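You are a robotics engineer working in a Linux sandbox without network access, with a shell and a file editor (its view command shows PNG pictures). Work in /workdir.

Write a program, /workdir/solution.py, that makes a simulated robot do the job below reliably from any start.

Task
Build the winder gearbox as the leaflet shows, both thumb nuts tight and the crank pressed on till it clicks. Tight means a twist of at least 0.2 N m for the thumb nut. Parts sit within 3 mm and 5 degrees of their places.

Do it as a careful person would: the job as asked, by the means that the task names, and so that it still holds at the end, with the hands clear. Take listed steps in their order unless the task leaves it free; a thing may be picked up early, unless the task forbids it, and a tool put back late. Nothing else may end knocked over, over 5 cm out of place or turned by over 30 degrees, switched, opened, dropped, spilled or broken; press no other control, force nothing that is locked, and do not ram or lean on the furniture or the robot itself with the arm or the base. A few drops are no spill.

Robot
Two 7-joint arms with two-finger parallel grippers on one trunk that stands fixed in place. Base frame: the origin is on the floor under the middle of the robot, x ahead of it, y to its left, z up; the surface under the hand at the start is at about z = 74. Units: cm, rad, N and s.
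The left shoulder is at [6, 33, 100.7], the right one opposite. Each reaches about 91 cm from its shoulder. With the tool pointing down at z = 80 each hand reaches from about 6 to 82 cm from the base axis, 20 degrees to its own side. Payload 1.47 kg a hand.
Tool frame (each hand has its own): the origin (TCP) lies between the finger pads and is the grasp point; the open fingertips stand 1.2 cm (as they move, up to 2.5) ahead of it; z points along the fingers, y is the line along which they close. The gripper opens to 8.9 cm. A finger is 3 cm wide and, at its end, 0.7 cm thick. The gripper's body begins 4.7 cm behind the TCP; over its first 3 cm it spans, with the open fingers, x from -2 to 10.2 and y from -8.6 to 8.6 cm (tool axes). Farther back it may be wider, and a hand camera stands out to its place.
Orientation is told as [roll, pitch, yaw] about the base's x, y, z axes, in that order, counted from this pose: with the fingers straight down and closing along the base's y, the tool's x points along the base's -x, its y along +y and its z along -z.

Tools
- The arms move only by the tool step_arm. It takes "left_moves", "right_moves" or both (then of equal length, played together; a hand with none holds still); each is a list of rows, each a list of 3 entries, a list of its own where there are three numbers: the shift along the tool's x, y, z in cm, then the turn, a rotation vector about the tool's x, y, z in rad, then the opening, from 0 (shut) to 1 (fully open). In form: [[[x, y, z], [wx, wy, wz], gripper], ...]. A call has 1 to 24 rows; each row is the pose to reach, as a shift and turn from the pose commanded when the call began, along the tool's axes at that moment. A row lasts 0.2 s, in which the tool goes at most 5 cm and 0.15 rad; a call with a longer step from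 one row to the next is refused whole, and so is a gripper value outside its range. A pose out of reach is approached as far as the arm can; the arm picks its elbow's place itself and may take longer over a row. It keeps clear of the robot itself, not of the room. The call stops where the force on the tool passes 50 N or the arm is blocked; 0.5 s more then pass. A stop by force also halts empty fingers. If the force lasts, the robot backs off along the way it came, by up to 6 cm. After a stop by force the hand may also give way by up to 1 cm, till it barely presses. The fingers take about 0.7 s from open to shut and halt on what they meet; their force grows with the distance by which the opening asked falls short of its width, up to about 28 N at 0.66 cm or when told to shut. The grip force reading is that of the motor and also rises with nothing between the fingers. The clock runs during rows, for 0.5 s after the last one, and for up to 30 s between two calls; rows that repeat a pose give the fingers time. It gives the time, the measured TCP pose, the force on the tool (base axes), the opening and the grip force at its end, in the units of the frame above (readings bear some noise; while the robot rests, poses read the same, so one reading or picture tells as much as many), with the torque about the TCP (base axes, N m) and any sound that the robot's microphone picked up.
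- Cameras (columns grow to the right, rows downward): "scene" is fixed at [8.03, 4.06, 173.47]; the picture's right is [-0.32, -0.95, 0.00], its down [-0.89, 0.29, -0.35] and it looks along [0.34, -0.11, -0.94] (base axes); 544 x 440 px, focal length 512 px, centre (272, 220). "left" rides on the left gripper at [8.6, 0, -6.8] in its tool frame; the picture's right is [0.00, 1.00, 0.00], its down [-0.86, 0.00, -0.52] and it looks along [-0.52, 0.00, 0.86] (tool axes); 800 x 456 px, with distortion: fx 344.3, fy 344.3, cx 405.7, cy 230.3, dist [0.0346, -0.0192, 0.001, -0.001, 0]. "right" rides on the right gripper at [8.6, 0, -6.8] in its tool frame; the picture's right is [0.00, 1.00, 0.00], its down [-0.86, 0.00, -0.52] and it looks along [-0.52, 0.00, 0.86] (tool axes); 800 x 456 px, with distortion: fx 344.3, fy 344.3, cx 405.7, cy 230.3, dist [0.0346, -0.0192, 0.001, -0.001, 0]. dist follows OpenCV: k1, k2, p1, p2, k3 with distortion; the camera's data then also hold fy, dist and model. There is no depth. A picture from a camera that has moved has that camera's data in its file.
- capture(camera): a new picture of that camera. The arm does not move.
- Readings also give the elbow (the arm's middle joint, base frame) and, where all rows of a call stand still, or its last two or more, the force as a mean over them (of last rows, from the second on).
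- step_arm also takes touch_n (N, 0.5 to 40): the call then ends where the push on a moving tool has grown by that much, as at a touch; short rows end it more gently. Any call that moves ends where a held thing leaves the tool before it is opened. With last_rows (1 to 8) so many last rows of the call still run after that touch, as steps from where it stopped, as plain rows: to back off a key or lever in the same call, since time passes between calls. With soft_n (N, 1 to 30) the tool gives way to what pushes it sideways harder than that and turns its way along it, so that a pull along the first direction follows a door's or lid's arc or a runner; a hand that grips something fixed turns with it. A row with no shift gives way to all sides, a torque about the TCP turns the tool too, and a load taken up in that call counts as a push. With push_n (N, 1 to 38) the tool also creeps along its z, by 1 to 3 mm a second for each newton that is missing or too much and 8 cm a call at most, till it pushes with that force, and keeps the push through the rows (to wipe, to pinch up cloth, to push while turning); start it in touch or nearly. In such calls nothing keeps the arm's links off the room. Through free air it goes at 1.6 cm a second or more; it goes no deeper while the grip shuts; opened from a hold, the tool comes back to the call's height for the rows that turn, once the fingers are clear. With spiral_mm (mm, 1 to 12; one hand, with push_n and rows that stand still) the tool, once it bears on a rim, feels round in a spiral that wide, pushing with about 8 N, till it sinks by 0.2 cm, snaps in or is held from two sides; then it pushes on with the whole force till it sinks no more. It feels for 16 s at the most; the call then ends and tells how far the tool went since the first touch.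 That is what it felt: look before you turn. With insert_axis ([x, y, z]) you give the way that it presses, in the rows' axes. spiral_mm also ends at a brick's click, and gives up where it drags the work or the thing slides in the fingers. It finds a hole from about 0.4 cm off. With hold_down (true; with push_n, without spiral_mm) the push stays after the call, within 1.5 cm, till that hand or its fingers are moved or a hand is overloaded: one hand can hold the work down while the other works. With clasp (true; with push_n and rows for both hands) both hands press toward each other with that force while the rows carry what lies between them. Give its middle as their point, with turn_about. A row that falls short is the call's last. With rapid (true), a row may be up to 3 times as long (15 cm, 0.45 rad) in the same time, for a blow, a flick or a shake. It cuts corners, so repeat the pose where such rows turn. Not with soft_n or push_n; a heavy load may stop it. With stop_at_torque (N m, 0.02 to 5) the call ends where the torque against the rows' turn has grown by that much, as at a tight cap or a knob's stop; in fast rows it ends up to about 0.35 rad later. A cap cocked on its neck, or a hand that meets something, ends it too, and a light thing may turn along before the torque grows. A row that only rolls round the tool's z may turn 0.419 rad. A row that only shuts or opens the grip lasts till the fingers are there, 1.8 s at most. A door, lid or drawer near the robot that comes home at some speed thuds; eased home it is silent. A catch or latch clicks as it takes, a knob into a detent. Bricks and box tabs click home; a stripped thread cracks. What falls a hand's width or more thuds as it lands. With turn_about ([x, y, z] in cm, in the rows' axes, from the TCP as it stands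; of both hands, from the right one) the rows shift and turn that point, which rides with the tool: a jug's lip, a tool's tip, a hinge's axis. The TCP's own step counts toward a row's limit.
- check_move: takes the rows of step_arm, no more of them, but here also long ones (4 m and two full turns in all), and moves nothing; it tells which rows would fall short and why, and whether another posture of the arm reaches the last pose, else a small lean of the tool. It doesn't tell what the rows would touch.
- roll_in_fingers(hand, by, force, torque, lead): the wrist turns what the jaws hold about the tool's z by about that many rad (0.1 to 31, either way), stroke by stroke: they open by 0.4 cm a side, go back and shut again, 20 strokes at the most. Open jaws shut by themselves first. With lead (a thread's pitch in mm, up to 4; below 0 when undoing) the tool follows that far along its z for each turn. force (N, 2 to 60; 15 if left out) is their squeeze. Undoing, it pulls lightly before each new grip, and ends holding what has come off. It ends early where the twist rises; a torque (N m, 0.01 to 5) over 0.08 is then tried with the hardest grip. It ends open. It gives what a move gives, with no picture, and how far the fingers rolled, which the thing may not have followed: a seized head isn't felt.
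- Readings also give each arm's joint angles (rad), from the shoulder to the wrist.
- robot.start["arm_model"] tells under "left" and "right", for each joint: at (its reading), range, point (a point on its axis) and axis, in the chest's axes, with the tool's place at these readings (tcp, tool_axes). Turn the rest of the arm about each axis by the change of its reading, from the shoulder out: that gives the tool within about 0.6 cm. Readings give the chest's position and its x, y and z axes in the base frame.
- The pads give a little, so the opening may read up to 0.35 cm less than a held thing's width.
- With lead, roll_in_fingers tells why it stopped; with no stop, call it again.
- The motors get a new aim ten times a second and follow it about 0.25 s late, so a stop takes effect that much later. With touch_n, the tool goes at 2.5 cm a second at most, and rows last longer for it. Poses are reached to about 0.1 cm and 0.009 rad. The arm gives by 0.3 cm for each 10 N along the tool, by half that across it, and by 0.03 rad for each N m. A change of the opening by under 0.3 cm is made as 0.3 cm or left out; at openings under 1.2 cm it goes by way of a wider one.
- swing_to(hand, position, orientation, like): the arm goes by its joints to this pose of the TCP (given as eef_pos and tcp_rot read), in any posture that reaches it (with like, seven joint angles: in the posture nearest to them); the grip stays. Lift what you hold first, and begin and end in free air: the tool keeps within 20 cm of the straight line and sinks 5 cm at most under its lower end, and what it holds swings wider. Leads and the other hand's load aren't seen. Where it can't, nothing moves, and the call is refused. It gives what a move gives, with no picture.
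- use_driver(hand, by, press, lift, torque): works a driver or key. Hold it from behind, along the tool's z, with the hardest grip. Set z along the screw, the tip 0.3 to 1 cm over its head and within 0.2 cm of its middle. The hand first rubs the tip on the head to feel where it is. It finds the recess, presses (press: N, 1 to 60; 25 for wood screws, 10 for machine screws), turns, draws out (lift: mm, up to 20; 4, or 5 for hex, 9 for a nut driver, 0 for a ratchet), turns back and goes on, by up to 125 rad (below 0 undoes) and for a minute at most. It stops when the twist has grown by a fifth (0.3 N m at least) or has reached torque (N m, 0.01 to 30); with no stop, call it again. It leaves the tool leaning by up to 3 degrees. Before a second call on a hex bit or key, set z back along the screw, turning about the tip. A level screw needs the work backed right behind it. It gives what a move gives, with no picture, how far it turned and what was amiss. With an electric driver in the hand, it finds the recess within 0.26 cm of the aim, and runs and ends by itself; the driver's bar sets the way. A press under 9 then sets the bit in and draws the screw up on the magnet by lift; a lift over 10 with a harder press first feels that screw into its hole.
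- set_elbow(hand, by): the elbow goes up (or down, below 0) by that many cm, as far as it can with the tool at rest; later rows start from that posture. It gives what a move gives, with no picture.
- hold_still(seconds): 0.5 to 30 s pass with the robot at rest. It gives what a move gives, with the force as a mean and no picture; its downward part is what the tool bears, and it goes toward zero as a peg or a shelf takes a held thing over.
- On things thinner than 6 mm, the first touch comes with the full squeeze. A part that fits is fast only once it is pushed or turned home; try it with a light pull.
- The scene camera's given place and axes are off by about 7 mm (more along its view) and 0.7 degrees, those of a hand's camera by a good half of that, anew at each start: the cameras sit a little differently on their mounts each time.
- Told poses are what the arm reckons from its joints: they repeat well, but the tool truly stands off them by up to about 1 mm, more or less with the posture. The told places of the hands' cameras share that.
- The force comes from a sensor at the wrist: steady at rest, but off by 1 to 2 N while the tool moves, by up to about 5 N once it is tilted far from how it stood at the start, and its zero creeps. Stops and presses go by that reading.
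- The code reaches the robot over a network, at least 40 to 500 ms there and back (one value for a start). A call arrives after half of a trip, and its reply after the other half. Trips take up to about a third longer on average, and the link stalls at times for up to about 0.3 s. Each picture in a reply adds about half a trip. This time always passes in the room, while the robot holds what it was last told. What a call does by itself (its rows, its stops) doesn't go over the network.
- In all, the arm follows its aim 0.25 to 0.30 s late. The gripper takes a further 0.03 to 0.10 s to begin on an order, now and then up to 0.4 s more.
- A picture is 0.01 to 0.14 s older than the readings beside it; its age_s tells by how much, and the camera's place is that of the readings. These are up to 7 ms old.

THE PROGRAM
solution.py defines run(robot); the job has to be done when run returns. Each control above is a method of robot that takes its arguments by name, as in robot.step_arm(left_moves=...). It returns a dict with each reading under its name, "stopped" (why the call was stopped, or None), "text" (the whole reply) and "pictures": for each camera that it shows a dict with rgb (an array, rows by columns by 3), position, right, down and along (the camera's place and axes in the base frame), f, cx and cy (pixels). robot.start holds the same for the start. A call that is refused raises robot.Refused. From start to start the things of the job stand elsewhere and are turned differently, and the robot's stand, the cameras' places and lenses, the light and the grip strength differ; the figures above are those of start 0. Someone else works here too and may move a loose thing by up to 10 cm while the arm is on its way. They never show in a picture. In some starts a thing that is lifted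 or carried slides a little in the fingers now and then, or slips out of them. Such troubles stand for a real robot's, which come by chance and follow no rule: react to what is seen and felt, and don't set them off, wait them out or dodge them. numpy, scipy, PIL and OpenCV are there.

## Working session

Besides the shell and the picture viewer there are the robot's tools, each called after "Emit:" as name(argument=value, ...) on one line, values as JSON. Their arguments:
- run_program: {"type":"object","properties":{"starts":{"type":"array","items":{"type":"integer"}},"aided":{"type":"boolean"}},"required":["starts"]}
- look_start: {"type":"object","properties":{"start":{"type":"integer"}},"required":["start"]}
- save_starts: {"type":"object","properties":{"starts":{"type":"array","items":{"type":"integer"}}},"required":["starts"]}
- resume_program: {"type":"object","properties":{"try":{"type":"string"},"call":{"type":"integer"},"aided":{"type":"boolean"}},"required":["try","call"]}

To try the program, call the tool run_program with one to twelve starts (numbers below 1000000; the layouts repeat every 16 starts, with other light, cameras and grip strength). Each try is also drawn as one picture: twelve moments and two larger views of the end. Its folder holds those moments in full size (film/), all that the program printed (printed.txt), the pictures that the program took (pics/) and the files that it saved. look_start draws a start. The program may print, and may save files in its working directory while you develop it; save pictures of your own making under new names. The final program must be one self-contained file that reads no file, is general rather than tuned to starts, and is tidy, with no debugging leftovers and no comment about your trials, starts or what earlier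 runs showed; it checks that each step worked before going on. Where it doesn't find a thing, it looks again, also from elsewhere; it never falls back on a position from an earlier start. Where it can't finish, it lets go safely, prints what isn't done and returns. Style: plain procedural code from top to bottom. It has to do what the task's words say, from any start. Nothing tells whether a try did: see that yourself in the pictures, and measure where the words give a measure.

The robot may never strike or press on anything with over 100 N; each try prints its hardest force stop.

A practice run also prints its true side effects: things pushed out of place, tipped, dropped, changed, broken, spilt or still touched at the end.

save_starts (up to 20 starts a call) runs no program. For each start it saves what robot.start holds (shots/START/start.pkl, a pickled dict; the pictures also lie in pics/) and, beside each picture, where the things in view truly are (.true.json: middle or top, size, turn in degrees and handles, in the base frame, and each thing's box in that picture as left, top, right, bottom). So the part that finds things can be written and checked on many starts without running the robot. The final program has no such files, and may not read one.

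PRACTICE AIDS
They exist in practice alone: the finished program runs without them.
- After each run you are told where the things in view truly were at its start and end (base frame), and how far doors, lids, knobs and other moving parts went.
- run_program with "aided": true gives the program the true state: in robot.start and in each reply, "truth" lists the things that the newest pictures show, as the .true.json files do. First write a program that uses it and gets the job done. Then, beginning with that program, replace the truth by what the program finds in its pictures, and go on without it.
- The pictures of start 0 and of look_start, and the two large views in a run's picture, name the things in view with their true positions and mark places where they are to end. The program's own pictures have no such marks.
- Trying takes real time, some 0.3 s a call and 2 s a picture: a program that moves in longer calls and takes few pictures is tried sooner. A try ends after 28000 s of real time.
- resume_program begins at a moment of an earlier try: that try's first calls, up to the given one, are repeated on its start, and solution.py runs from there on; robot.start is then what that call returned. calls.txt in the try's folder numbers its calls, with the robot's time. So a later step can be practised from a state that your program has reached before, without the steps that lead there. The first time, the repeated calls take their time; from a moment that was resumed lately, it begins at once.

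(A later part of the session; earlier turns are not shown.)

Emit:
run_program(starts=[0,2,4,6,7,9,11,12,14,15])

```text
start 0: the program ran to its end; ended at 779 s after 400 calls; force stops 0; side effects: none; picture: runs/026_start0/film.png
truly, at the start (base frame, cm): crank gear middle [67.8, 23.0, 77.9], turned 9.0 degrees; double gear middle [48.2, 28.7, 77.0], turned 162.0 degrees; spool pinion middle [47.5, 18.3, 77.3], turned -5.0 degrees; ball bearing middle [32.3, -27.7, 74.4], turned 153.0 degrees; ball bearing middle [38.7, -14.9, 74.4], turned 76.0 degrees; ball bearing middle [32.0, -36.5, 74.4], turned 152.0 degrees; ball bearing middle [45.0, -31.0, 74.4], turned 55.0 degrees; ball bearing middle [52.0, -26.3, 74.4], turned -136.0 degrees; ball bearing middle [57.5, -9.4, 74.4], turned -51.0 degrees; bearing plate middle [37.5, 11.9, 74.4], turned -92.0 degrees; spacer tube middle [37.5, -6.1, 76.0], turned 173.0 degrees; spacer tube middle [57.5, 12.7, 76.0], turned 134.0 degrees; thumb nut middle [28.1, -6.1, 74.6], turned -164.0 degrees; thumb nut middle [47.9, -43.2, 74.6], turned -137.0 degrees; crank middle [32.7, 27.9, 74.9], turned -94.0 degrees; gear holder middle [47.3, 16.4, 74.7], turned -87.0 degrees
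truly, at the end (base frame, cm): crank gear middle [48.5, -3.4, 79.2], turned -32.0 degrees; double gear middle [48.6, -7.0, 78.3], turned 131.0 degrees; spool pinion middle [48.5, -10.7, 78.3], turned 0.0 degrees; ball bearing middle [32.0, -36.5, 74.4], turned 152.0 degrees; ball bearing middle [45.0, -31.0, 74.4], turned 55.0 degrees; ball bearing middle [42.3, -10.0, 74.4], turned -147.0 degrees; ball bearing middle [48.5, -10.7, 75.9], turned -74.0 degrees; bearing plate middle [37.5, 11.9, 74.4], turned -92.0 degrees; spacer tube middle [28.9, 2.7, 74.8], turned -74.0 degrees; spacer tube middle [48.5, -15.2, 78.0], turned 164.0 degrees; thumb nut middle [28.1, -6.1, 74.6], turned -164.0 degrees; thumb nut middle [47.9, -43.2, 74.6], turned -137.0 degrees; crank middle [32.7, 27.9, 74.9], turned -94.0 degrees; brown mailer right inner wall middle [39.5, 44.8, 74.1], turned to 0.0 degrees (shut 90.0, open 0.0); red bracket middle [44.0, 36.2, 75.0], turned -98.0 degrees; brown mailer right wall top middle [39.5, 48.0, 74.1], turned to 0.0 degrees (shut 90.0, open 0.0)
truly, parts that move: brown mailer right inner wall turns from 90 (shut) to 0 (open) degrees: 0 at the start, 0 to 0 on the way, 0 at the end; brown mailer right wall top turns from 90 (shut) to 0 (open) degrees: 0 at the start, 0 to 0 on the way, 0 at the end
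Not fitted: spacer, plate, bearing, bearing, bearing, thumb nut, thumb nut, crank.

start 2: the program ran to its end; ended at 1564 s after 754 calls; force stops 0; side effects: none; picture: runs/026_start2/film.png
truly, at the start (base frame, cm): crank gear middle [67.2, -0.9, 77.9], turned 98.0 degrees; double gear middle [39.1, -11.7, 77.0], turned -70.0 degrees; spool pinion middle [77.5, 14.6, 77.0], turned 176.0 degrees; ball bearing middle [71.8, -43.0, 74.4], turned 95.0 degrees; ball bearing middle [59.4, -53.5, 74.4], turned -38.0 degrees; ball bearing middle [56.8, -43.2, 74.4], turned 177.0 degrees; ball bearing middle [47.9, -54.1, 74.4], turned 16.0 degrees; ball bearing middle [46.7, -42.1, 74.4], turned -46.0 degrees; ball bearing middle [66.7, -23.2, 74.4], turned -157.0 degrees; bearing plate middle [48.7, 3.4, 74.4], turned -90.0 degrees; spacer tube middle [67.8, -17.2, 76.0], turned -149.0 degrees; spacer tube middle [69.3, 14.0, 76.0], turned -86.0 degrees; thumb nut middle [38.2, -22.5, 74.6], turned 168.0 degrees; thumb nut middle [55.4, -35.6, 74.6], turned -93.0 degrees; crank middle [40.8, -2.2, 74.9], turned 53.0 degrees; gear holder middle [59.3, 7.9, 74.7], turned -90.0 degrees
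truly, at the end (base frame, cm): crank gear middle [58.5, -13.4, 79.2], turned -157.0 degrees; double gear middle [58.4, -17.0, 78.3], turned -83.0 degrees; spool pinion middle [58.5, -20.7, 78.3], turned 108.0 degrees; ball bearing middle [59.4, -53.5, 74.4], turned -38.0 degrees; ball bearing middle [58.5, -13.4, 75.9], turned 16.0 degrees; ball bearing middle [47.9, -54.1, 74.4], turned 16.0 degrees; ball bearing middle [58.5, -20.6, 75.9], turned -45.0 degrees; ball bearing middle [48.1, -7.7, 74.4], turned 59.0 degrees; bearing plate middle [48.7, 3.4, 74.4], turned -90.0 degrees; spacer tube middle [58.5, -25.2, 78.0], turned 16.0 degrees; spacer tube middle [53.1, -3.8, 74.8], turned -136.0 degrees; thumb nut middle [38.2, -22.5, 74.6], turned 168.0 degrees; thumb nut middle [55.4, -35.6, 74.6], turned -93.0 degrees; crank middle [40.8, -2.2, 74.9], turned 53.0 degrees; brown mailer right front ear middle [40.6, 41.8, 74.1], turned to -0.0 degrees (shut 90.0, open 0.0); brown mailer front wall middle [40.5, 54.0, 74.1], turned to 0.0 degrees (shut 90.0, open 0.0)
truly, parts that move: brown mailer right front ear turns from 90 (shut) to 0 (open) degrees: -0 at the start, -0 to -0 on the way, -0 at the end; brown mailer right inner wall turns from 90 (shut) to 0 (open) degrees: 0 at the start, 0 to 0 on the way, 0 at the end; brown mailer front wall turns from 90 (shut) to 0 (open) degrees: 0 at the start, 0 to 0 on the way, 0 at the end
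Not fitted: spacer, plate, bearing, bearing, bearing, thumb nut, thumb nut, crank.

start 4: the program ran to its end; ended at 276 s after 173 calls; force stops 0; side effects: gb gear spool is still touched; picture: runs/026_start4/film.png
truly, at the start (base frame, cm): crank gear middle [62.0, 14.7, 76.1], turned 140.0 degrees; double gear middle [73.6, 12.2, 77.0], turned -76.0 degrees; spool pinion middle [66.9, 7.3, 77.0], turned 89.0 degrees; ball bearing middle [65.5, -13.0, 74.4], turned 169.0 degrees; ball bearing middle [34.4, -27.8, 74.4], turned -41.0 degrees; ball bearing middle [36.6, -12.7, 74.4], turned 129.0 degrees; ball bearing middle [58.6, -41.0, 74.4], turned 175.0 degrees; ball bearing middle [61.9, -33.0, 74.4], turned -70.0 degrees; ball bearing middle [41.4, -31.7, 74.4], turned -123.0 degrees; bearing plate middle [36.5, 6.7, 74.4], turned -100.0 degrees; spacer tube middle [45.2, -12.1, 76.0], turned 37.0 degrees; spacer tube middle [61.6, -22.0, 76.0], turned -55.0 degrees; thumb nut middle [38.6, -49.8, 74.6], turned -175.0 degrees; thumb nut middle [49.8, -37.0, 74.6], turned 139.0 degrees; crank middle [68.5, -1.7, 74.9], turned -79.0 degrees; gear holder middle [49.9, 9.3, 74.7], turned -84.0 degrees
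truly, at the end (base frame, cm): crank gear middle [62.0, 14.7, 76.1], turned 140.0 degrees; double gear middle [73.6, 12.2, 77.0], turned -76.0 degrees; spool pinion middle [49.0, -6.5, 86.0], turned 86.0 degrees; ball bearing middle [48.5, -20.1, 75.1], turned 128.0 degrees; ball bearing middle [34.4, -27.8, 74.4], turned -41.0 degrees; ball bearing middle [53.5, -20.6, 75.9], turned -99.0 degrees; ball bearing middle [58.6, -41.0, 74.4], turned 175.0 degrees; ball bearing middle [53.5, -17.0, 75.9], turned -92.0 degrees; ball bearing middle [53.5, -13.3, 75.9], turned -155.0 degrees; bearing plate middle [36.5, 6.7, 74.4], turned -100.0 degrees; spacer tube middle [45.2, -12.1, 76.0], turned 37.0 degrees; spacer tube middle [61.6, -22.0, 76.0], turned -55.0 degrees; thumb nut middle [38.6, -49.8, 74.6], turned -175.0 degrees; thumb nut middle [49.8, -37.0, 74.6], turned 139.0 degrees; crank middle [68.5, -1.7, 74.9], turned -79.0 degrees; gearbox base middle [53.5, -17.0, 77.8], turned -90.0 degrees
truly, parts that move: brown mailer right front ear turns from 90 (shut) to 0 (open) degrees: -0 at the start, -0 to -0 on the way, -0 at the end; brown mailer right outer wall turns from 90 (shut) to 0 (open) degrees: 0 at the start, 0 to 0 on the way, 0 at the end; brown mailer right wall top turns from 90 (shut) to 0 (open) degrees: 0 at the start, 0 to 0 on the way, 0 at the end; brown mailer right inner wall turns from 90 (shut) to 0 (open) degrees: 0 at the start, 0 to 0 on the way, 0 at the end
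Not fitted: spool pinion, double gear, crank gear, spacer, spacer, plate, bearing, bearing, bearing, thumb nut, thumb nut, crank.
The left hand could not be cleared.

start 6: the program ran to its end; ended at 2315 s after 1266 calls; force stops 0; side effects: none; picture: runs/026_start6/film.png
truly, at the start (base frame, cm): crank gear middle [66.5, 11.5, 78.2], turned -142.0 degrees; double gear middle [54.3, 21.6, 77.0], turned -13.0 degrees; spool pinion middle [88.9, 18.1, 77.0], turned -157.0 degrees; ball bearing middle [64.9, -34.5, 74.4], turned -46.0 degrees; ball bearing middle [58.1, -36.4, 74.4], turned 11.0 degrees; ball bearing middle [76.7, -39.7, 74.4], turned -104.0 degrees; ball bearing middle [58.1, 2.2, 74.4], turned -178.0 degrees; ball bearing middle [79.8, -5.3, 74.4], turned 157.0 degrees; ball bearing middle [79.8, -24.0, 74.4], turned 28.0 degrees; bearing plate middle [51.8, -13.1, 74.4], turned 125.0 degrees; spacer tube middle [52.3, 1.4, 76.0], turned -48.0 degrees; spacer tube middle [66.6, 30.9, 76.0], turned -179.0 degrees; thumb nut middle [61.9, -26.6, 74.6], turned -167.0 degrees; thumb nut middle [79.4, -15.9, 74.6], turned -9.0 degrees; crank middle [54.8, 12.2, 74.9], turned 147.0 degrees; gearbox base middle [68.5, -7.0, 77.8], turned -90.0 degrees
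truly, at the end (base frame, cm): crank gear middle [68.6, -3.3, 79.2], turned 135.0 degrees; double gear middle [68.5, -7.0, 78.3], turned -69.0 degrees; spool pinion middle [68.5, -10.6, 78.3], turned -98.0 degrees; ball bearing middle [68.6, -3.3, 75.9], turned -136.0 degrees; ball bearing middle [68.5, -10.6, 75.9], turned -31.0 degrees; ball bearing middle [79.8, -5.3, 74.4], turned 157.0 degrees; ball bearing middle [79.8, -24.0, 74.4], turned 28.0 degrees; bearing plate middle [51.8, -13.1, 74.4], turned 125.0 degrees; spacer tube middle [68.5, -15.2, 78.0], turned 101.0 degrees; spacer tube middle [64.8, 1.3, 77.0], turned 11.0 degrees; thumb nut middle [61.9, -26.6, 74.6], turned -167.0 degrees; thumb nut middle [79.4, -15.9, 74.6], turned -9.0 degrees; crank middle [55.3, 11.2, 74.9], turned 147.0 degrees; brown mailer right inner wall middle [59.5, 44.9, 74.2], turned to 0.0 degrees (shut 90.0, open 0.0); brown mailer right wall top middle [59.5, 48.0, 74.2], turned to 0.0 degrees (shut 90.0, open 0.0); brown mailer right outer wall middle [59.5, 51.3, 74.1], turned to -0.0 degrees (shut 90.0, open 0.0)
truly, parts that move: brown mailer right inner wall turns from 90 (shut) to 0 (open) degrees: 0 at the start, 0 to 0 on the way, 0 at the end; brown mailer right front ear turns from 90 (shut) to 0 (open) degrees: -0 at the start, -0 to -0 on the way, -0 at the end; brown mailer front wall turns from 90 (shut) to 0 (open) degrees: 0 at the start, 0 to 0 on the way, -0 at the end; brown mailer right back ear turns from 90 (shut) to 0 (open) degrees: 0 at the start, 0 to 0 on the way, -0 at the end; brown mailer right wall top turns from 90 (shut) to 0 (open) degrees: 0 at the start, 0 to 0 on the way, 0 at the end; brown mailer right outer wall turns from 90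 (shut) to 0 (open) degrees: -0 at the start, -0 to -0 on the way, -0 at the end
Not fitted: spacer, plate, bearing, bearing, bearing, thumb nut, thumb nut, crank.

start 7: the program ran to its end; ended at 4709 s after 2531 calls; force stops 0; side effects: none; picture: runs/026_start7/film.png
truly, at the start (base frame, cm): crank gear middle [76.3, 16.9, 78.2], turned 136.0 degrees; double gear middle [53.7, -8.3, 77.0], turned -172.0 degrees; spool pinion middle [78.8, -5.6, 77.0], turned 74.0 degrees; ball bearing middle [63.9, -29.2, 74.4], turned 156.0 degrees; ball bearing middle [89.2, -37.8, 74.4], turned -65.0 degrees; ball bearing middle [60.4, -3.9, 74.4], turned -88.0 degrees; ball bearing middle [70.6, -28.9, 74.4], turned -172.0 degrees; ball bearing middle [65.7, -46.1, 74.4], turned -73.0 degrees; ball bearing middle [79.4, -11.4, 74.4], turned 44.0 degrees; bearing plate middle [56.4, 18.3, 74.4], turned -129.0 degrees; spacer tube middle [57.0, -27.7, 76.0], turned 21.0 degrees; spacer tube middle [68.8, 13.1, 76.3], turned 155.0 degrees; thumb nut middle [72.1, -47.2, 74.6], turned 169.0 degrees; thumb nut middle [72.1, -34.1, 74.6], turned 95.0 degrees; crank middle [53.4, 4.2, 74.9], turned 63.0 degrees; gearbox base middle [68.5, -12.0, 77.8], turned -90.0 degrees
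truly, at the end (base frame, cm): crank gear middle [68.6, -8.4, 79.2], turned -91.0 degrees; double gear middle [68.6, -12.0, 78.3], turned 156.0 degrees; spool pinion middle [68.5, -15.6, 78.4], turned 73.0 degrees; ball bearing middle [68.5, -15.6, 80.8], turned -5.0 degrees; ball bearing middle [68.5, -15.6, 75.9], turned -45.0 degrees; ball bearing middle [64.3, -15.7, 75.4], turned -159.0 degrees; ball bearing middle [68.6, -8.4, 75.9], turned -135.0 degrees; ball bearing middle [51.3, 4.3, 74.4], turned 26.0 degrees; bearing plate middle [68.5, -12.0, 80.4], turned 90.0 degrees; spacer tube middle [68.5, -20.2, 78.0], turned 113.0 degrees; spacer tube middle [68.5, -3.7, 78.0], turned 66.0 degrees; thumb nut middle [72.1, -47.2, 74.6], turned 169.0 degrees; thumb nut middle [72.1, -34.1, 74.6], turned 95.0 degrees; crank middle [52.0, 6.1, 74.9], turned 6.0 degrees; brown mailer right front ear middle [50.6, 46.8, 74.1], turned to -0.0 degrees (shut 90.0, open 0.0); brown mailer front wall middle [50.5, 59.0, 74.1], turned to 0.0 degrees (shut 90.0, open 0.0)
truly, parts that move: brown mailer right front ear turns from 90 (shut) to 0 (open) degrees: -0 at the start, -0 to -0 on the way, -0 at the end; brown mailer front wall turns from 90 (shut) to 0 (open) degrees: 0 at the start, 0 to 0 on the way, 0 at the end
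Not fitted: bearing, bearing, thumb nut, thumb nut, crank.

start 9: the program ran to its end; ended at 2432 s after 1336 calls; force stops 0; side effects: none; picture: runs/026_start9/film.png
truly, at the start (base frame, cm): crank gear middle [60.9, 33.6, 77.9], turned -70.0 degrees; double gear middle [43.1, -6.0, 77.0], turned -126.0 degrees; spool pinion middle [62.9, 8.9, 77.0], turned -93.0 degrees; ball bearing middle [47.2, -27.9, 74.4], turned 175.0 degrees; ball bearing middle [44.4, -13.3, 74.4], turned -5.0 degrees; ball bearing middle [53.2, -26.8, 74.4], turned -59.0 degrees; ball bearing middle [64.7, -11.8, 74.4], turned -14.0 degrees; ball bearing middle [60.6, -22.7, 74.4], turned -141.0 degrees; ball bearing middle [36.7, -25.9, 74.4], turned 154.0 degrees; bearing plate middle [42.5, 10.5, 74.4], turned 96.0 degrees; spacer tube middle [34.1, 5.3, 76.0], turned -82.0 degrees; spacer tube middle [62.3, -7.4, 76.0], turned -43.0 degrees; thumb nut middle [34.0, -12.3, 74.6], turned -73.0 degrees; thumb nut middle [70.6, -43.7, 74.6], turned 137.0 degrees; crank middle [42.6, 29.0, 74.9], turned -88.0 degrees; gearbox base middle [53.5, -7.0, 77.8], turned -90.0 degrees
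truly, at the end (base frame, cm): crank gear middle [53.6, -3.5, 79.2], turned -178.0 degrees; double gear middle [53.6, -7.0, 78.3], turned -5.0 degrees; spool pinion middle [53.6, -10.7, 78.3], turned -110.0 degrees; ball bearing middle [53.6, -3.5, 75.9], turned -14.0 degrees; ball bearing middle [53.6, -10.7, 75.9], turned 105.0 degrees; ball bearing middle [53.6, -7.1, 80.8], turned 166.0 degrees; ball bearing middle [59.6, -9.6, 74.4], turned -19.0 degrees; ball bearing middle [53.6, -10.7, 80.8], turned 166.0 degrees; bearing plate middle [53.6, -7.1, 80.4], turned 91.0 degrees; spacer tube middle [53.6, -15.3, 78.0], turned -38.0 degrees; spacer tube middle [53.5, 1.1, 78.0], turned 12.0 degrees; thumb nut middle [34.0, -12.3, 74.6], turned -73.0 degrees; thumb nut middle [70.6, -43.7, 74.6], turned 137.0 degrees; crank middle [42.6, 29.0, 74.9], turned -88.0 degrees; brown mailer right inner wall middle [44.5, 44.8, 74.1], turned to 0.0 degrees (shut 90.0, open 0.0); brown mailer right wall top middle [44.5, 48.0, 74.1], turned to 0.0 degrees (shut 90.0, open 0.0)
truly, parts that move: brown mailer right front ear turns from 90 (shut) to 0 (open) degrees: -0 at the start, -0 to -0 on the way, -0 at the end; brown mailer right inner wall turns from 90 (shut) to 0 (open) degrees: 0 at the start, 0 to 0 on the way, 0 at the end; brown mailer right wall top turns from 90 (shut) to 0 (open) degrees: 0 at the start, 0 to 0 on the way, 0 at the end
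Not fitted: bearing, thumb nut, thumb nut, crank.

start 11: the program ran to its end; ended at 916 s after 683 calls; force stops 0; side effects: none; picture: runs/026_start11/film.png
truly, at the start (base frame, cm): crank gear middle [86.3, 21.2, 77.9], turned -180.0 degrees; double gear middle [57.5, 20.2, 77.3], turned 135.0 degrees; spool pinion middle [70.5, 20.3, 75.1], turned 111.0 degrees; ball bearing middle [64.3, -31.3, 74.4], turned 95.0 degrees; ball bearing middle [42.8, -14.1, 74.4], turned -52.0 degrees; ball bearing middle [71.6, -15.1, 74.4], turned -161.0 degrees; ball bearing middle [47.4, -26.3, 74.4], turned -85.0 degrees; ball bearing middle [66.5, -41.9, 74.4], turned -177.0 degrees; ball bearing middle [69.7, -28.1, 74.4], turned -107.0 degrees; bearing plate middle [49.5, -3.2, 74.4], turned 86.0 degrees; spacer tube middle [72.6, 25.4, 76.0], turned -54.0 degrees; spacer tube middle [71.2, 5.0, 76.0], turned -115.0 degrees; thumb nut middle [66.2, -22.2, 74.6], turned -72.0 degrees; thumb nut middle [54.1, -30.0, 74.6], turned 22.0 degrees; crank middle [48.6, 30.0, 74.9], turned 132.0 degrees; gear holder middle [60.3, 18.7, 74.7], turned -103.0 degrees
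truly, at the end (base frame, cm): crank gear middle [86.3, 21.2, 77.9], turned -180.0 degrees; double gear middle [57.5, 20.2, 77.3], turned 135.0 degrees; spool pinion middle [70.5, 20.3, 75.1], turned 111.0 degrees; ball bearing middle [63.5, -3.3, 75.9], turned -92.0 degrees; ball bearing middle [63.5, -7.0, 75.9], turned -39.0 degrees; ball bearing middle [63.5, -10.6, 75.9], turned 155.0 degrees; ball bearing middle [41.0, 0.0, 74.4], turned 108.0 degrees; ball bearing middle [66.5, -41.9, 74.4], turned -177.0 degrees; ball bearing middle [59.8, -3.6, 75.4], turned 76.0 degrees; bearing plate middle [49.5, -3.2, 74.4], turned 86.0 degrees; spacer tube middle [72.6, 25.4, 76.0], turned -54.0 degrees; spacer tube middle [71.2, 5.0, 76.0], turned -115.0 degrees; thumb nut middle [66.2, -22.2, 74.6], turned -72.0 degrees; thumb nut middle [54.1, -30.0, 74.6], turned 22.0 degrees; crank middle [48.6, 30.0, 74.9], turned 132.0 degrees; brown mailer right inner wall middle [54.5, 44.9, 74.1], turned to 0.0 degrees (shut 90.0, open 0.0)
truly, parts that move: brown mailer right inner wall turns from 90 (shut) to 0 (open) degrees: 0 at the start, 0 to 0 on the way, 0 at the end; brown mailer right front ear turns from 90 (shut) to 0 (open) degrees: -0 at the start, -0 to -0 on the way, -0 at the end
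Not fitted: bearing, spool pinion, double gear, crank gear, spacer, spacer, plate, bearing, bearing, bearing, thumb nut, thumb nut, crank.

start 12: the program ran to its end; ended at 1956 s after 1204 calls; force stops 0; side effects: none; picture: runs/026_start12/film.png
truly, at the start (base frame, cm): crank gear middle [66.9, 24.3, 78.2], turned -58.0 degrees; double gear middle [72.5, 12.1, 77.0], turned -38.0 degrees; spool pinion middle [73.5, -5.5, 77.0], turned 124.0 degrees; ball bearing middle [54.7, -6.2, 74.4], turned 158.0 degrees; ball bearing middle [66.0, -28.8, 74.4], turned 16.0 degrees; ball bearing middle [53.0, -35.2, 74.4], turned -122.0 degrees; ball bearing middle [74.6, 2.6, 74.4], turned -164.0 degrees; ball bearing middle [73.9, -30.5, 74.4], turned -63.0 degrees; ball bearing middle [74.6, -16.9, 74.4], turned 90.0 degrees; bearing plate middle [53.7, 19.9, 74.4], turned 93.0 degrees; spacer tube middle [59.8, 24.3, 76.3], turned -107.0 degrees; spacer tube middle [73.2, 23.6, 76.0], turned 117.0 degrees; thumb nut middle [43.5, -22.8, 74.6], turned -153.0 degrees; thumb nut middle [55.7, -23.5, 74.6], turned -145.0 degrees; crank middle [45.4, 13.6, 74.9], turned 24.0 degrees; red bracket middle [59.0, 36.2, 75.0], turned -98.0 degrees
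truly, at the end (base frame, cm): crank gear middle [63.5, -3.4, 79.2], turned -105.0 degrees; double gear middle [63.5, -7.0, 78.3], turned -31.0 degrees; spool pinion middle [63.6, -10.6, 78.4], turned -146.0 degrees; ball bearing middle [63.5, -10.6, 75.9], turned -75.0 degrees; ball bearing middle [61.8, 11.9, 74.7], turned 97.0 degrees; ball bearing middle [61.8, -10.6, 81.3], turned 62.0 degrees; ball bearing middle [74.6, 2.6, 74.4], turned -164.0 degrees; ball bearing middle [63.5, -3.4, 75.9], turned -75.0 degrees; bearing plate middle [63.5, -7.0, 80.4], turned 90.0 degrees; spacer tube middle [63.5, -15.2, 78.0], turned 138.0 degrees; spacer tube middle [63.5, 1.2, 78.0], turned -36.0 degrees; thumb nut middle [43.5, -22.8, 74.6], turned -153.0 degrees; thumb nut middle [55.7, -23.5, 74.6], turned -145.0 degrees; crank middle [45.4, 13.6, 74.9], turned 24.0 degrees; red bracket middle [59.0, 36.2, 75.0], turned -98.0 degrees
truly, parts that move: brown mailer right front ear turns from 90 (shut) to 0 (open) degrees: -0 at the start, -0 to -0 on the way, -0 at the end
Not fitted: bearing, bearing, bearing, thumb nut, thumb nut, crank.

start 14: the program ran to its end; ended at 1273 s after 709 calls; force stops 0; side effects: none; picture: runs/026_start14/film.png
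truly, at the start (base frame, cm): crank gear middle [34.9, 20.2, 77.9], turned 19.0 degrees; double gear middle [66.6, 19.0, 77.0], turned 167.0 degrees; spool pinion middle [54.0, 6.8, 77.3], turned -35.0 degrees; ball bearing middle [41.0, -13.7, 74.4], turned -53.0 degrees; ball bearing middle [61.5, -42.9, 74.4], turned -19.0 degrees; ball bearing middle [43.4, -20.3, 74.4], turned 82.0 degrees; ball bearing middle [42.7, -53.9, 74.4], turned -137.0 degrees; ball bearing middle [59.0, -33.6, 74.4], turned 4.0 degrees; ball bearing middle [47.0, -38.5, 74.4], turned 100.0 degrees; bearing plate middle [42.4, 1.9, 74.4], turned -90.0 degrees; spacer tube middle [46.5, 18.1, 76.0], turned 121.0 degrees; spacer tube middle [61.3, -13.1, 76.0], turned 138.0 degrees; thumb nut middle [44.5, -30.1, 74.6], turned 21.0 degrees; thumb nut middle [34.5, -35.4, 74.6], turned -33.0 degrees; crank middle [34.8, -6.7, 74.9], turned 64.0 degrees; gearbox base middle [53.5, -17.0, 77.8], turned -90.0 degrees
truly, at the end (base frame, cm): crank gear middle [53.4, -13.5, 79.2], turned -5.0 degrees; double gear middle [53.4, -17.1, 78.3], turned 161.0 degrees; spool pinion middle [53.3, -20.7, 78.3], turned 123.0 degrees; ball bearing middle [53.3, -20.7, 80.8], turned 173.0 degrees; ball bearing middle [53.4, -20.7, 75.9], turned 165.0 degrees; ball bearing middle [53.4, -13.5, 80.8], turned -106.0 degrees; ball bearing middle [53.4, -13.5, 75.9], turned 7.0 degrees; ball bearing middle [53.4, -17.1, 80.8], turned 180.0 degrees; bearing plate middle [53.4, -17.1, 80.4], turned -91.0 degrees; spacer tube middle [53.5, -8.9, 78.0], turned -71.0 degrees; spacer tube middle [53.3, -25.3, 78.0], turned -133.0 degrees; thumb nut middle [53.3, -25.3, 81.5], turned -139.0 degrees; thumb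 nut middle [35.1, 3.0, 74.6], turned -70.0 degrees; crank middle [34.8, -6.7, 74.9], turned 64.0 degrees; brown mailer right front ear middle [35.6, 41.8, 74.1], turned to -0.0 degrees (shut 90.0, open 0.0); brown mailer right outer wall middle [44.5, 41.2, 74.1], turned to 0.0 degrees (shut 90.0, open 0.0)
truly, parts that move: brown mailer right front ear turns from 90 (shut) to 0 (open) degrees: -0 at the start, -0 to -0 on the way, -0 at the end; brown mailer right outer wall turns from 90 (shut) to 0 (open) degrees: 0 at the start, 0 to 0 on the way, 0 at the end; brown mailer right inner wall turns from 90 (shut) to 0 (open) degrees: 0 at the start, 0 to 0 on the way, 0 at the end
Not fitted: thumb nut, crank.

start 15: the program ran to its end; ended at 1731 s after 957 calls; force stops 0; side effects: none; picture: runs/026_start15/film.png
truly, at the start (base frame, cm): crank gear middle [43.3, 9.5, 77.9], turned 84.0 degrees; double gear middle [55.5, 29.0, 77.0], turned 178.0 degrees; spool pinion middle [75.5, 29.1, 77.0], turned -167.0 degrees; ball bearing middle [55.5, -30.5, 74.4], turned 5.0 degrees; ball bearing middle [57.1, -23.3, 74.4], turned -119.0 degrees; ball bearing middle [60.3, -43.0, 74.4], turned -72.0 degrees; ball bearing middle [50.7, -17.6, 74.4], turned -57.0 degrees; ball bearing middle [74.4, -43.0, 74.4], turned -124.0 degrees; ball bearing middle [63.2, -30.3, 74.4], turned -130.0 degrees; bearing plate middle [52.9, 15.3, 74.4], turned -90.0 degrees; spacer tube middle [84.8, 15.4, 76.0], turned -95.0 degrees; spacer tube middle [73.3, 2.5, 76.0], turned 38.0 degrees; thumb nut middle [55.3, -40.7, 74.6], turned -15.0 degrees; thumb nut middle [70.0, -33.7, 74.6], turned 0.0 degrees; crank middle [51.1, -6.0, 74.9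], turned 74.0 degrees; gearbox base middle [63.5, -7.0, 77.8], turned -90.0 degrees
truly, at the end (base frame, cm): crank gear middle [63.5, -3.4, 79.2], turned -60.0 degrees; double gear middle [63.5, -7.0, 78.3], turned 150.0 degrees; spool pinion middle [63.6, -10.6, 78.3], turned 5.0 degrees; ball bearing middle [55.5, -30.5, 74.4], turned 5.0 degrees; ball bearing middle [60.3, -43.0, 74.4], turned -72.0 degrees; ball bearing middle [63.5, -10.6, 75.9], turned -75.0 degrees; ball bearing middle [74.4, -43.0, 74.4], turned -124.0 degrees; ball bearing middle [63.5, -3.4, 75.9], turned 33.0 degrees; bearing plate middle [52.9, 15.3, 74.4], turned -90.0 degrees; spacer tube middle [63.5, -15.2, 78.0], turned -49.0 degrees; spacer tube middle [79.2, -0.9, 74.8], turned 178.0 degrees; thumb nut middle [55.3, -40.7, 74.6], turned -15.0 degrees; thumb nut middle [70.0, -33.7, 74.6], turned 0.0 degrees; crank middle [51.1, -6.0, 74.9], turned 74.0 degrees; brown mailer right front ear middle [45.6, 51.8, 74.1], turned to -0.0 degrees (shut 90.0, open 0.0); brown mailer right inner wall middle [54.5, 44.9, 74.1], turned to 0.0 degrees (shut 90.0, open 0.0)
truly, parts that move: brown mailer right front ear turns from 90 (shut) to 0 (open) degrees: -0 at the start, -0 to -0 on the way, -0 at the end; brown mailer right inner wall turns from 90 (shut) to 0 (open) degrees: 0 at the start, 0 to 0 on the way, 0 at the end; brown mailer right lid wing turns from 90 (shut) to 0 (open) degrees: 0 at the start, 0 to 0 on the way, 0 at the end; brown mailer tuck flap turns from 90 (shut) to 0 (open) degrees: -0 at the start, -0 to -0 on the way, -0 at the end; brown mailer front wall turns from 90 (shut) to 0 (open) degrees: 0 at the start, 0 to 0 on the way, 0 at the end
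Not fitted: spacer, plate, bearing, bearing, bearing, thumb nut, thumb nut, crank.
```

```bash
cd /workdir; wc -l src/*.py; ls runs | tail -15; cat src/10_geometry.py src/20_shapes.py
```

```text
   96 src/10_geometry.py
  108 src/20_shapes.py
  237 src/30_views.py
  190 src/35_finding.py
   86 src/40_arm.py
   90 src/45_room.py
  201 src/50_moves.py
  214 src/55_survey.py
  377 src/60_fetching.py
  292 src/70_fitting.py
 1891 total
024_start5
024_start7
024_start8
024_start9
025_start10
026_start0
026_start11
026_start12
026_start14
026_start15
026_start2
026_start4
026_start6
026_start7
026_start9
"""Builds the winder gearbox: bearings, gears, spacers, plate, thumb nuts and crank."""
import itertools

import cv2
import numpy as np
from scipy.optimize import least_squares
from scipy.spatial import cKDTree
from scipy.spatial.transform import Rotation

# ---------------------------------------------------------------------------------------------
# Frames (4 x 4 matrices; cm and rad)
# ---------------------------------------------------------------------------------------------

UP = np.array([0.0, 0.0, 1.0])
FINGERS_DOWN = np.diag([-1.0, 1.0, -1.0])


def unit(v):
    return np.asarray(v, float) / max(np.linalg.norm(v), 1e-9)


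def wrap(angle):
    return (angle + np.pi) % (2 * np.pi) - np.pi


def cross(a, b):
    return np.array([a[1] * b[2] - a[2] * b[1], a[2] * b[0] - a[0] * b[2], a[0] * b[1] - a[1] * b[0]])


def turn(rotvec):
    return cv2.Rodrigues(np.asarray(rotvec, float))[0]


def rotvec_of(R):
    return Rotation.from_matrix(R).as_rotvec()


def turn_between(a, b):
    """The shortest rotation that takes the unit vector a to the unit vector b."""
    axis = cross(a, b)
    if np.linalg.norm(axis) < 1e-9 and a @ b < 0:
        return turn(np.pi * unit(cross(a, [0.6, 0.8, 0.1])))
    return turn(unit(axis) * np.arctan2(np.linalg.norm(axis), a @ b))


def angle_between(a, b):
    return np.arctan2(np.linalg.norm(cross(a, b)), a @ b)


def heading(v):
    return np.arctan2(v[1], v[0])


def level(angle):
    return np.array([np.cos(angle), np.sin(angle), 0.0])


def frame(place=(0, 0, 0), axes=None):
    T = np.eye(4)
    T[:3, 3] = place
    if axes is not None:
        T[:3, :3] = axes
    return T


def inverse(T):
    return frame(-T[:3, :3].T @ T[:3, 3], T[:3, :3].T)


def apply(T, points):
    return np.asarray(points, float) @ T[:3, :3].T + T[:3, 3]


def shifted(T, by):
    return frame(T[:3, 3] + by, T[:3, :3])


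def turned(T, R, pivot):
    return frame(pivot + R @ (T[:3, 3] - pivot), R @ T[:3, :3])


def mean_pose(poses):
    poses = np.array(poses)
    return frame(poses[:, :3, 3].mean(0), Rotation.from_matrix(poses[:, :3, :3]).mean().as_matrix())


def tool_axes(yaw, lean=(0, 0, 0)):
    """Fingers down and turned by yaw, then leaned by a level rotation vector."""
    return turn(lean) @ turn(UP * yaw) @ FINGERS_DOWN


def yaw_and_lean(axes):
    lean = turn_between(UP, -axes[:, 2])
    return heading((lean.T @ axes @ FINGERS_DOWN)[:, 0]), rotvec_of(lean)


# ---------------------------------------------------------------------------------------------
# The parts. Each has its origin in the middle of its underside and its axis along z.
# ---------------------------------------------------------------------------------------------

TABLE_Z = 74.0
SEAT_PITCH, STUD_PITCH = 3.63, 8.26
SOLE_TOP, BLOCK_TOP, STUD_TOP = 1.0, 2.0, 7.5
DOT_SIDE, DOT_TOP = -3.33, 1.03
GEARS = ("spool pinion", "double gear", "crank gear")


def circle(radius, z, x=0.0, y=0.0, count=32):
    a = np.arange(count) * 2 * np.pi / count
    return np.c_[x + radius * np.cos(a), y + radius * np.sin(a), np.full(count, z)]


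def drum(radius, z0, z1, x=0.0, bevel=0.0):
    rings = [circle(radius, z0 + bevel, x), circle(radius, z1 - bevel, x)]
    if bevel:
        rings += [circle(radius - bevel, z0, x), circle(radius - bevel, z1, x)]
    return np.vstack(rings)


def slab(length, width, corner, z0, z1):
    return np.vstack([circle(corner, z, sx * (length / 2 - corner), sy * (width / 2 - corner), 20)
                      for z in (z0, z1) for sx in (-1, 1) for sy in (-1, 1)])


def wheel(count, tip, z0, z1):
    """A disc and its teeth, which run to a ridge at both ends."""
    root = tip - 0.45
    tooth = [(r, side * half, z) for r, half in ((root - 0.05, 0.19), (tip - 0.2, 0.15), (tip, 0.08))
             for side in (-1, 1) for z in (z0 + 0.15, z1 - 0.15)]
    tooth += [(r, 0.0, z) for r in (root, tip) for z in (z0, z1)]
    return [drum(root, z0, z1)] + [np.array(tooth) @ turn(UP * 2 * np.pi * k / count).T for k in range(count)]


def knurled(count, tip, height):
    rib = np.array([(r, side * half, z) for r, half in ((tip - 0.13, 0.14), (tip, 0.05)) for side in (-1, 1) for z in (0, height)])
    return [drum(tip - 0.09, 0, height)] + [rib @ turn(UP * 2 * np.pi * k / count).T for k in range(count)]


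def shaft(length):
    return [drum(0.485, 0, length, bevel=0.1), drum(0.7, 0.9, 4.55)]


# Convex pieces whose union is the part.
PIECES = {
    "bearing": [drum(1.3, 0, 0.8)],
    "thumb nut": knurled(20, 1.4, 1.2),
    "spacer": [drum(0.8, 0, 4.0)],
    "spool pinion": shaft(6.05) + wheel(12, 1.38, 1.2, 2.2),
    "double gear": shaft(6.05) + wheel(24, 2.6, 1.2, 2.2) + wheel(12, 1.38, 2.1, 3.6),
    "crank gear": shaft(7.9) + wheel(24, 2.6, 2.45, 3.45),
    "plate": [slab(18.8, 4.4, 1.0, 0, 0.9)],
    "crank": [drum(1.0, 0, 1.35, bevel=0.04),
              np.vstack([drum(radius, 1.24, 1.98, x, bevel=0.04) for radius, x in ((1.0, 0), (0.8, 4.2))]),
              drum(0.73, 1.8, 4.6, 4.2, bevel=0.12)],
}
# The same with smooth wheels.
BULK = dict(PIECES, **{"thumb nut": [drum(1.38, 0, 1.2)],
                       "spool pinion": shaft(6.05) + [drum(1.33, 1.2, 2.2)],
                       "double gear": shaft(6.05) + [drum(2.55, 1.2, 2.2), drum(1.33, 2.2, 3.6)],
                       "crank gear": shaft(7.9) + [drum(2.55, 2.45, 3.45)]})
COLOUR = {"bearing": "red", "thumb nut": "brass", "spacer": "white", "spool pinion": "yellow",
          "double gear": "teal", "crank gear": "orange", "plate": "purple", "crank": "orange"}
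TEETH = {"thumb nut": 20, "spool pinion": 12, "double gear": 12, "crank gear": 24}

# The base's x runs from its CRANK end to its SPOOL end, its coloured dots lie toward -y.
SOLE = slab(21.95, 8.93, 0.5, 0, SOLE_TOP)
BLOCK = slab(18.8, 4.4, 1.0, SOLE_TOP, BLOCK_TOP)
STUDS = [drum(0.42, BLOCK_TOP, STUD_TOP, side * STUD_PITCH) for side in (-1, 1)]
DOTS = {"orange": -SEAT_PITCH, "teal": 0.0, "yellow": SEAT_PITCH}


def body_of(kind):
    return np.vstack(BULK[kind])


def height_of(kind):
    return body_of(kind)[:, 2].max()


def fingertip(width):
    """How far the fingertips stand ahead of the TCP at this opening."""
    return np.sqrt(5.5 ** 2 - (width / 2 - 0.93) ** 2) - 2.99


def gripper_boxes(width):
    """The gripper as boxes (lowest corner, highest corner) in the tool frame, fingers first."""
    tip, y = fingertip(width), width / 2
    half = [((-1.5, y, tip - 4.1), (1.5, y + 0.7, tip)),
            ((-0.8, y, tip - 4.2), (0.8, y + 1.3, tip - 1.0)),
            ((-1.5, y + 0.1, -5.0), (1.5, y + 1.8, tip - 4.0)),
            ((-0.8, y + 1.0, -7.0), (0.8, y + 3.4, tip - 5.0)),
            ((-0.8, y + 2.0, -8.5), (0.8, min(y + 5.1, 8.7), tip - 6.2))]
    mirrored = [((lo[0], -hi[1], lo[2]), (hi[0], -lo[1], hi[2])) for lo, hi in half]
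    body = [((-2.6, -5.2, -8.0), (2.6, 5.2, -4.7)), ((-3.9, -5.2, -17.0), (3.9, 5.2, -8.0)),
            ((-5.9, -1.8, -12.4), (-3.0, 1.8, -8.0)), ((7.0, -1.4, -10.2), (10.6, 1.4, -6.4)),
            ((3.0, -0.6, -13.0), (8.0, 0.6, -9.0))]
    return np.array(half + mirrored + body, float)


def box_corners(boxes):
    pick = np.array([(i, j, k) for i in (0, 1) for j in (0, 1) for k in (0, 1)])
    return boxes[:, pick, np.arange(3)]
```

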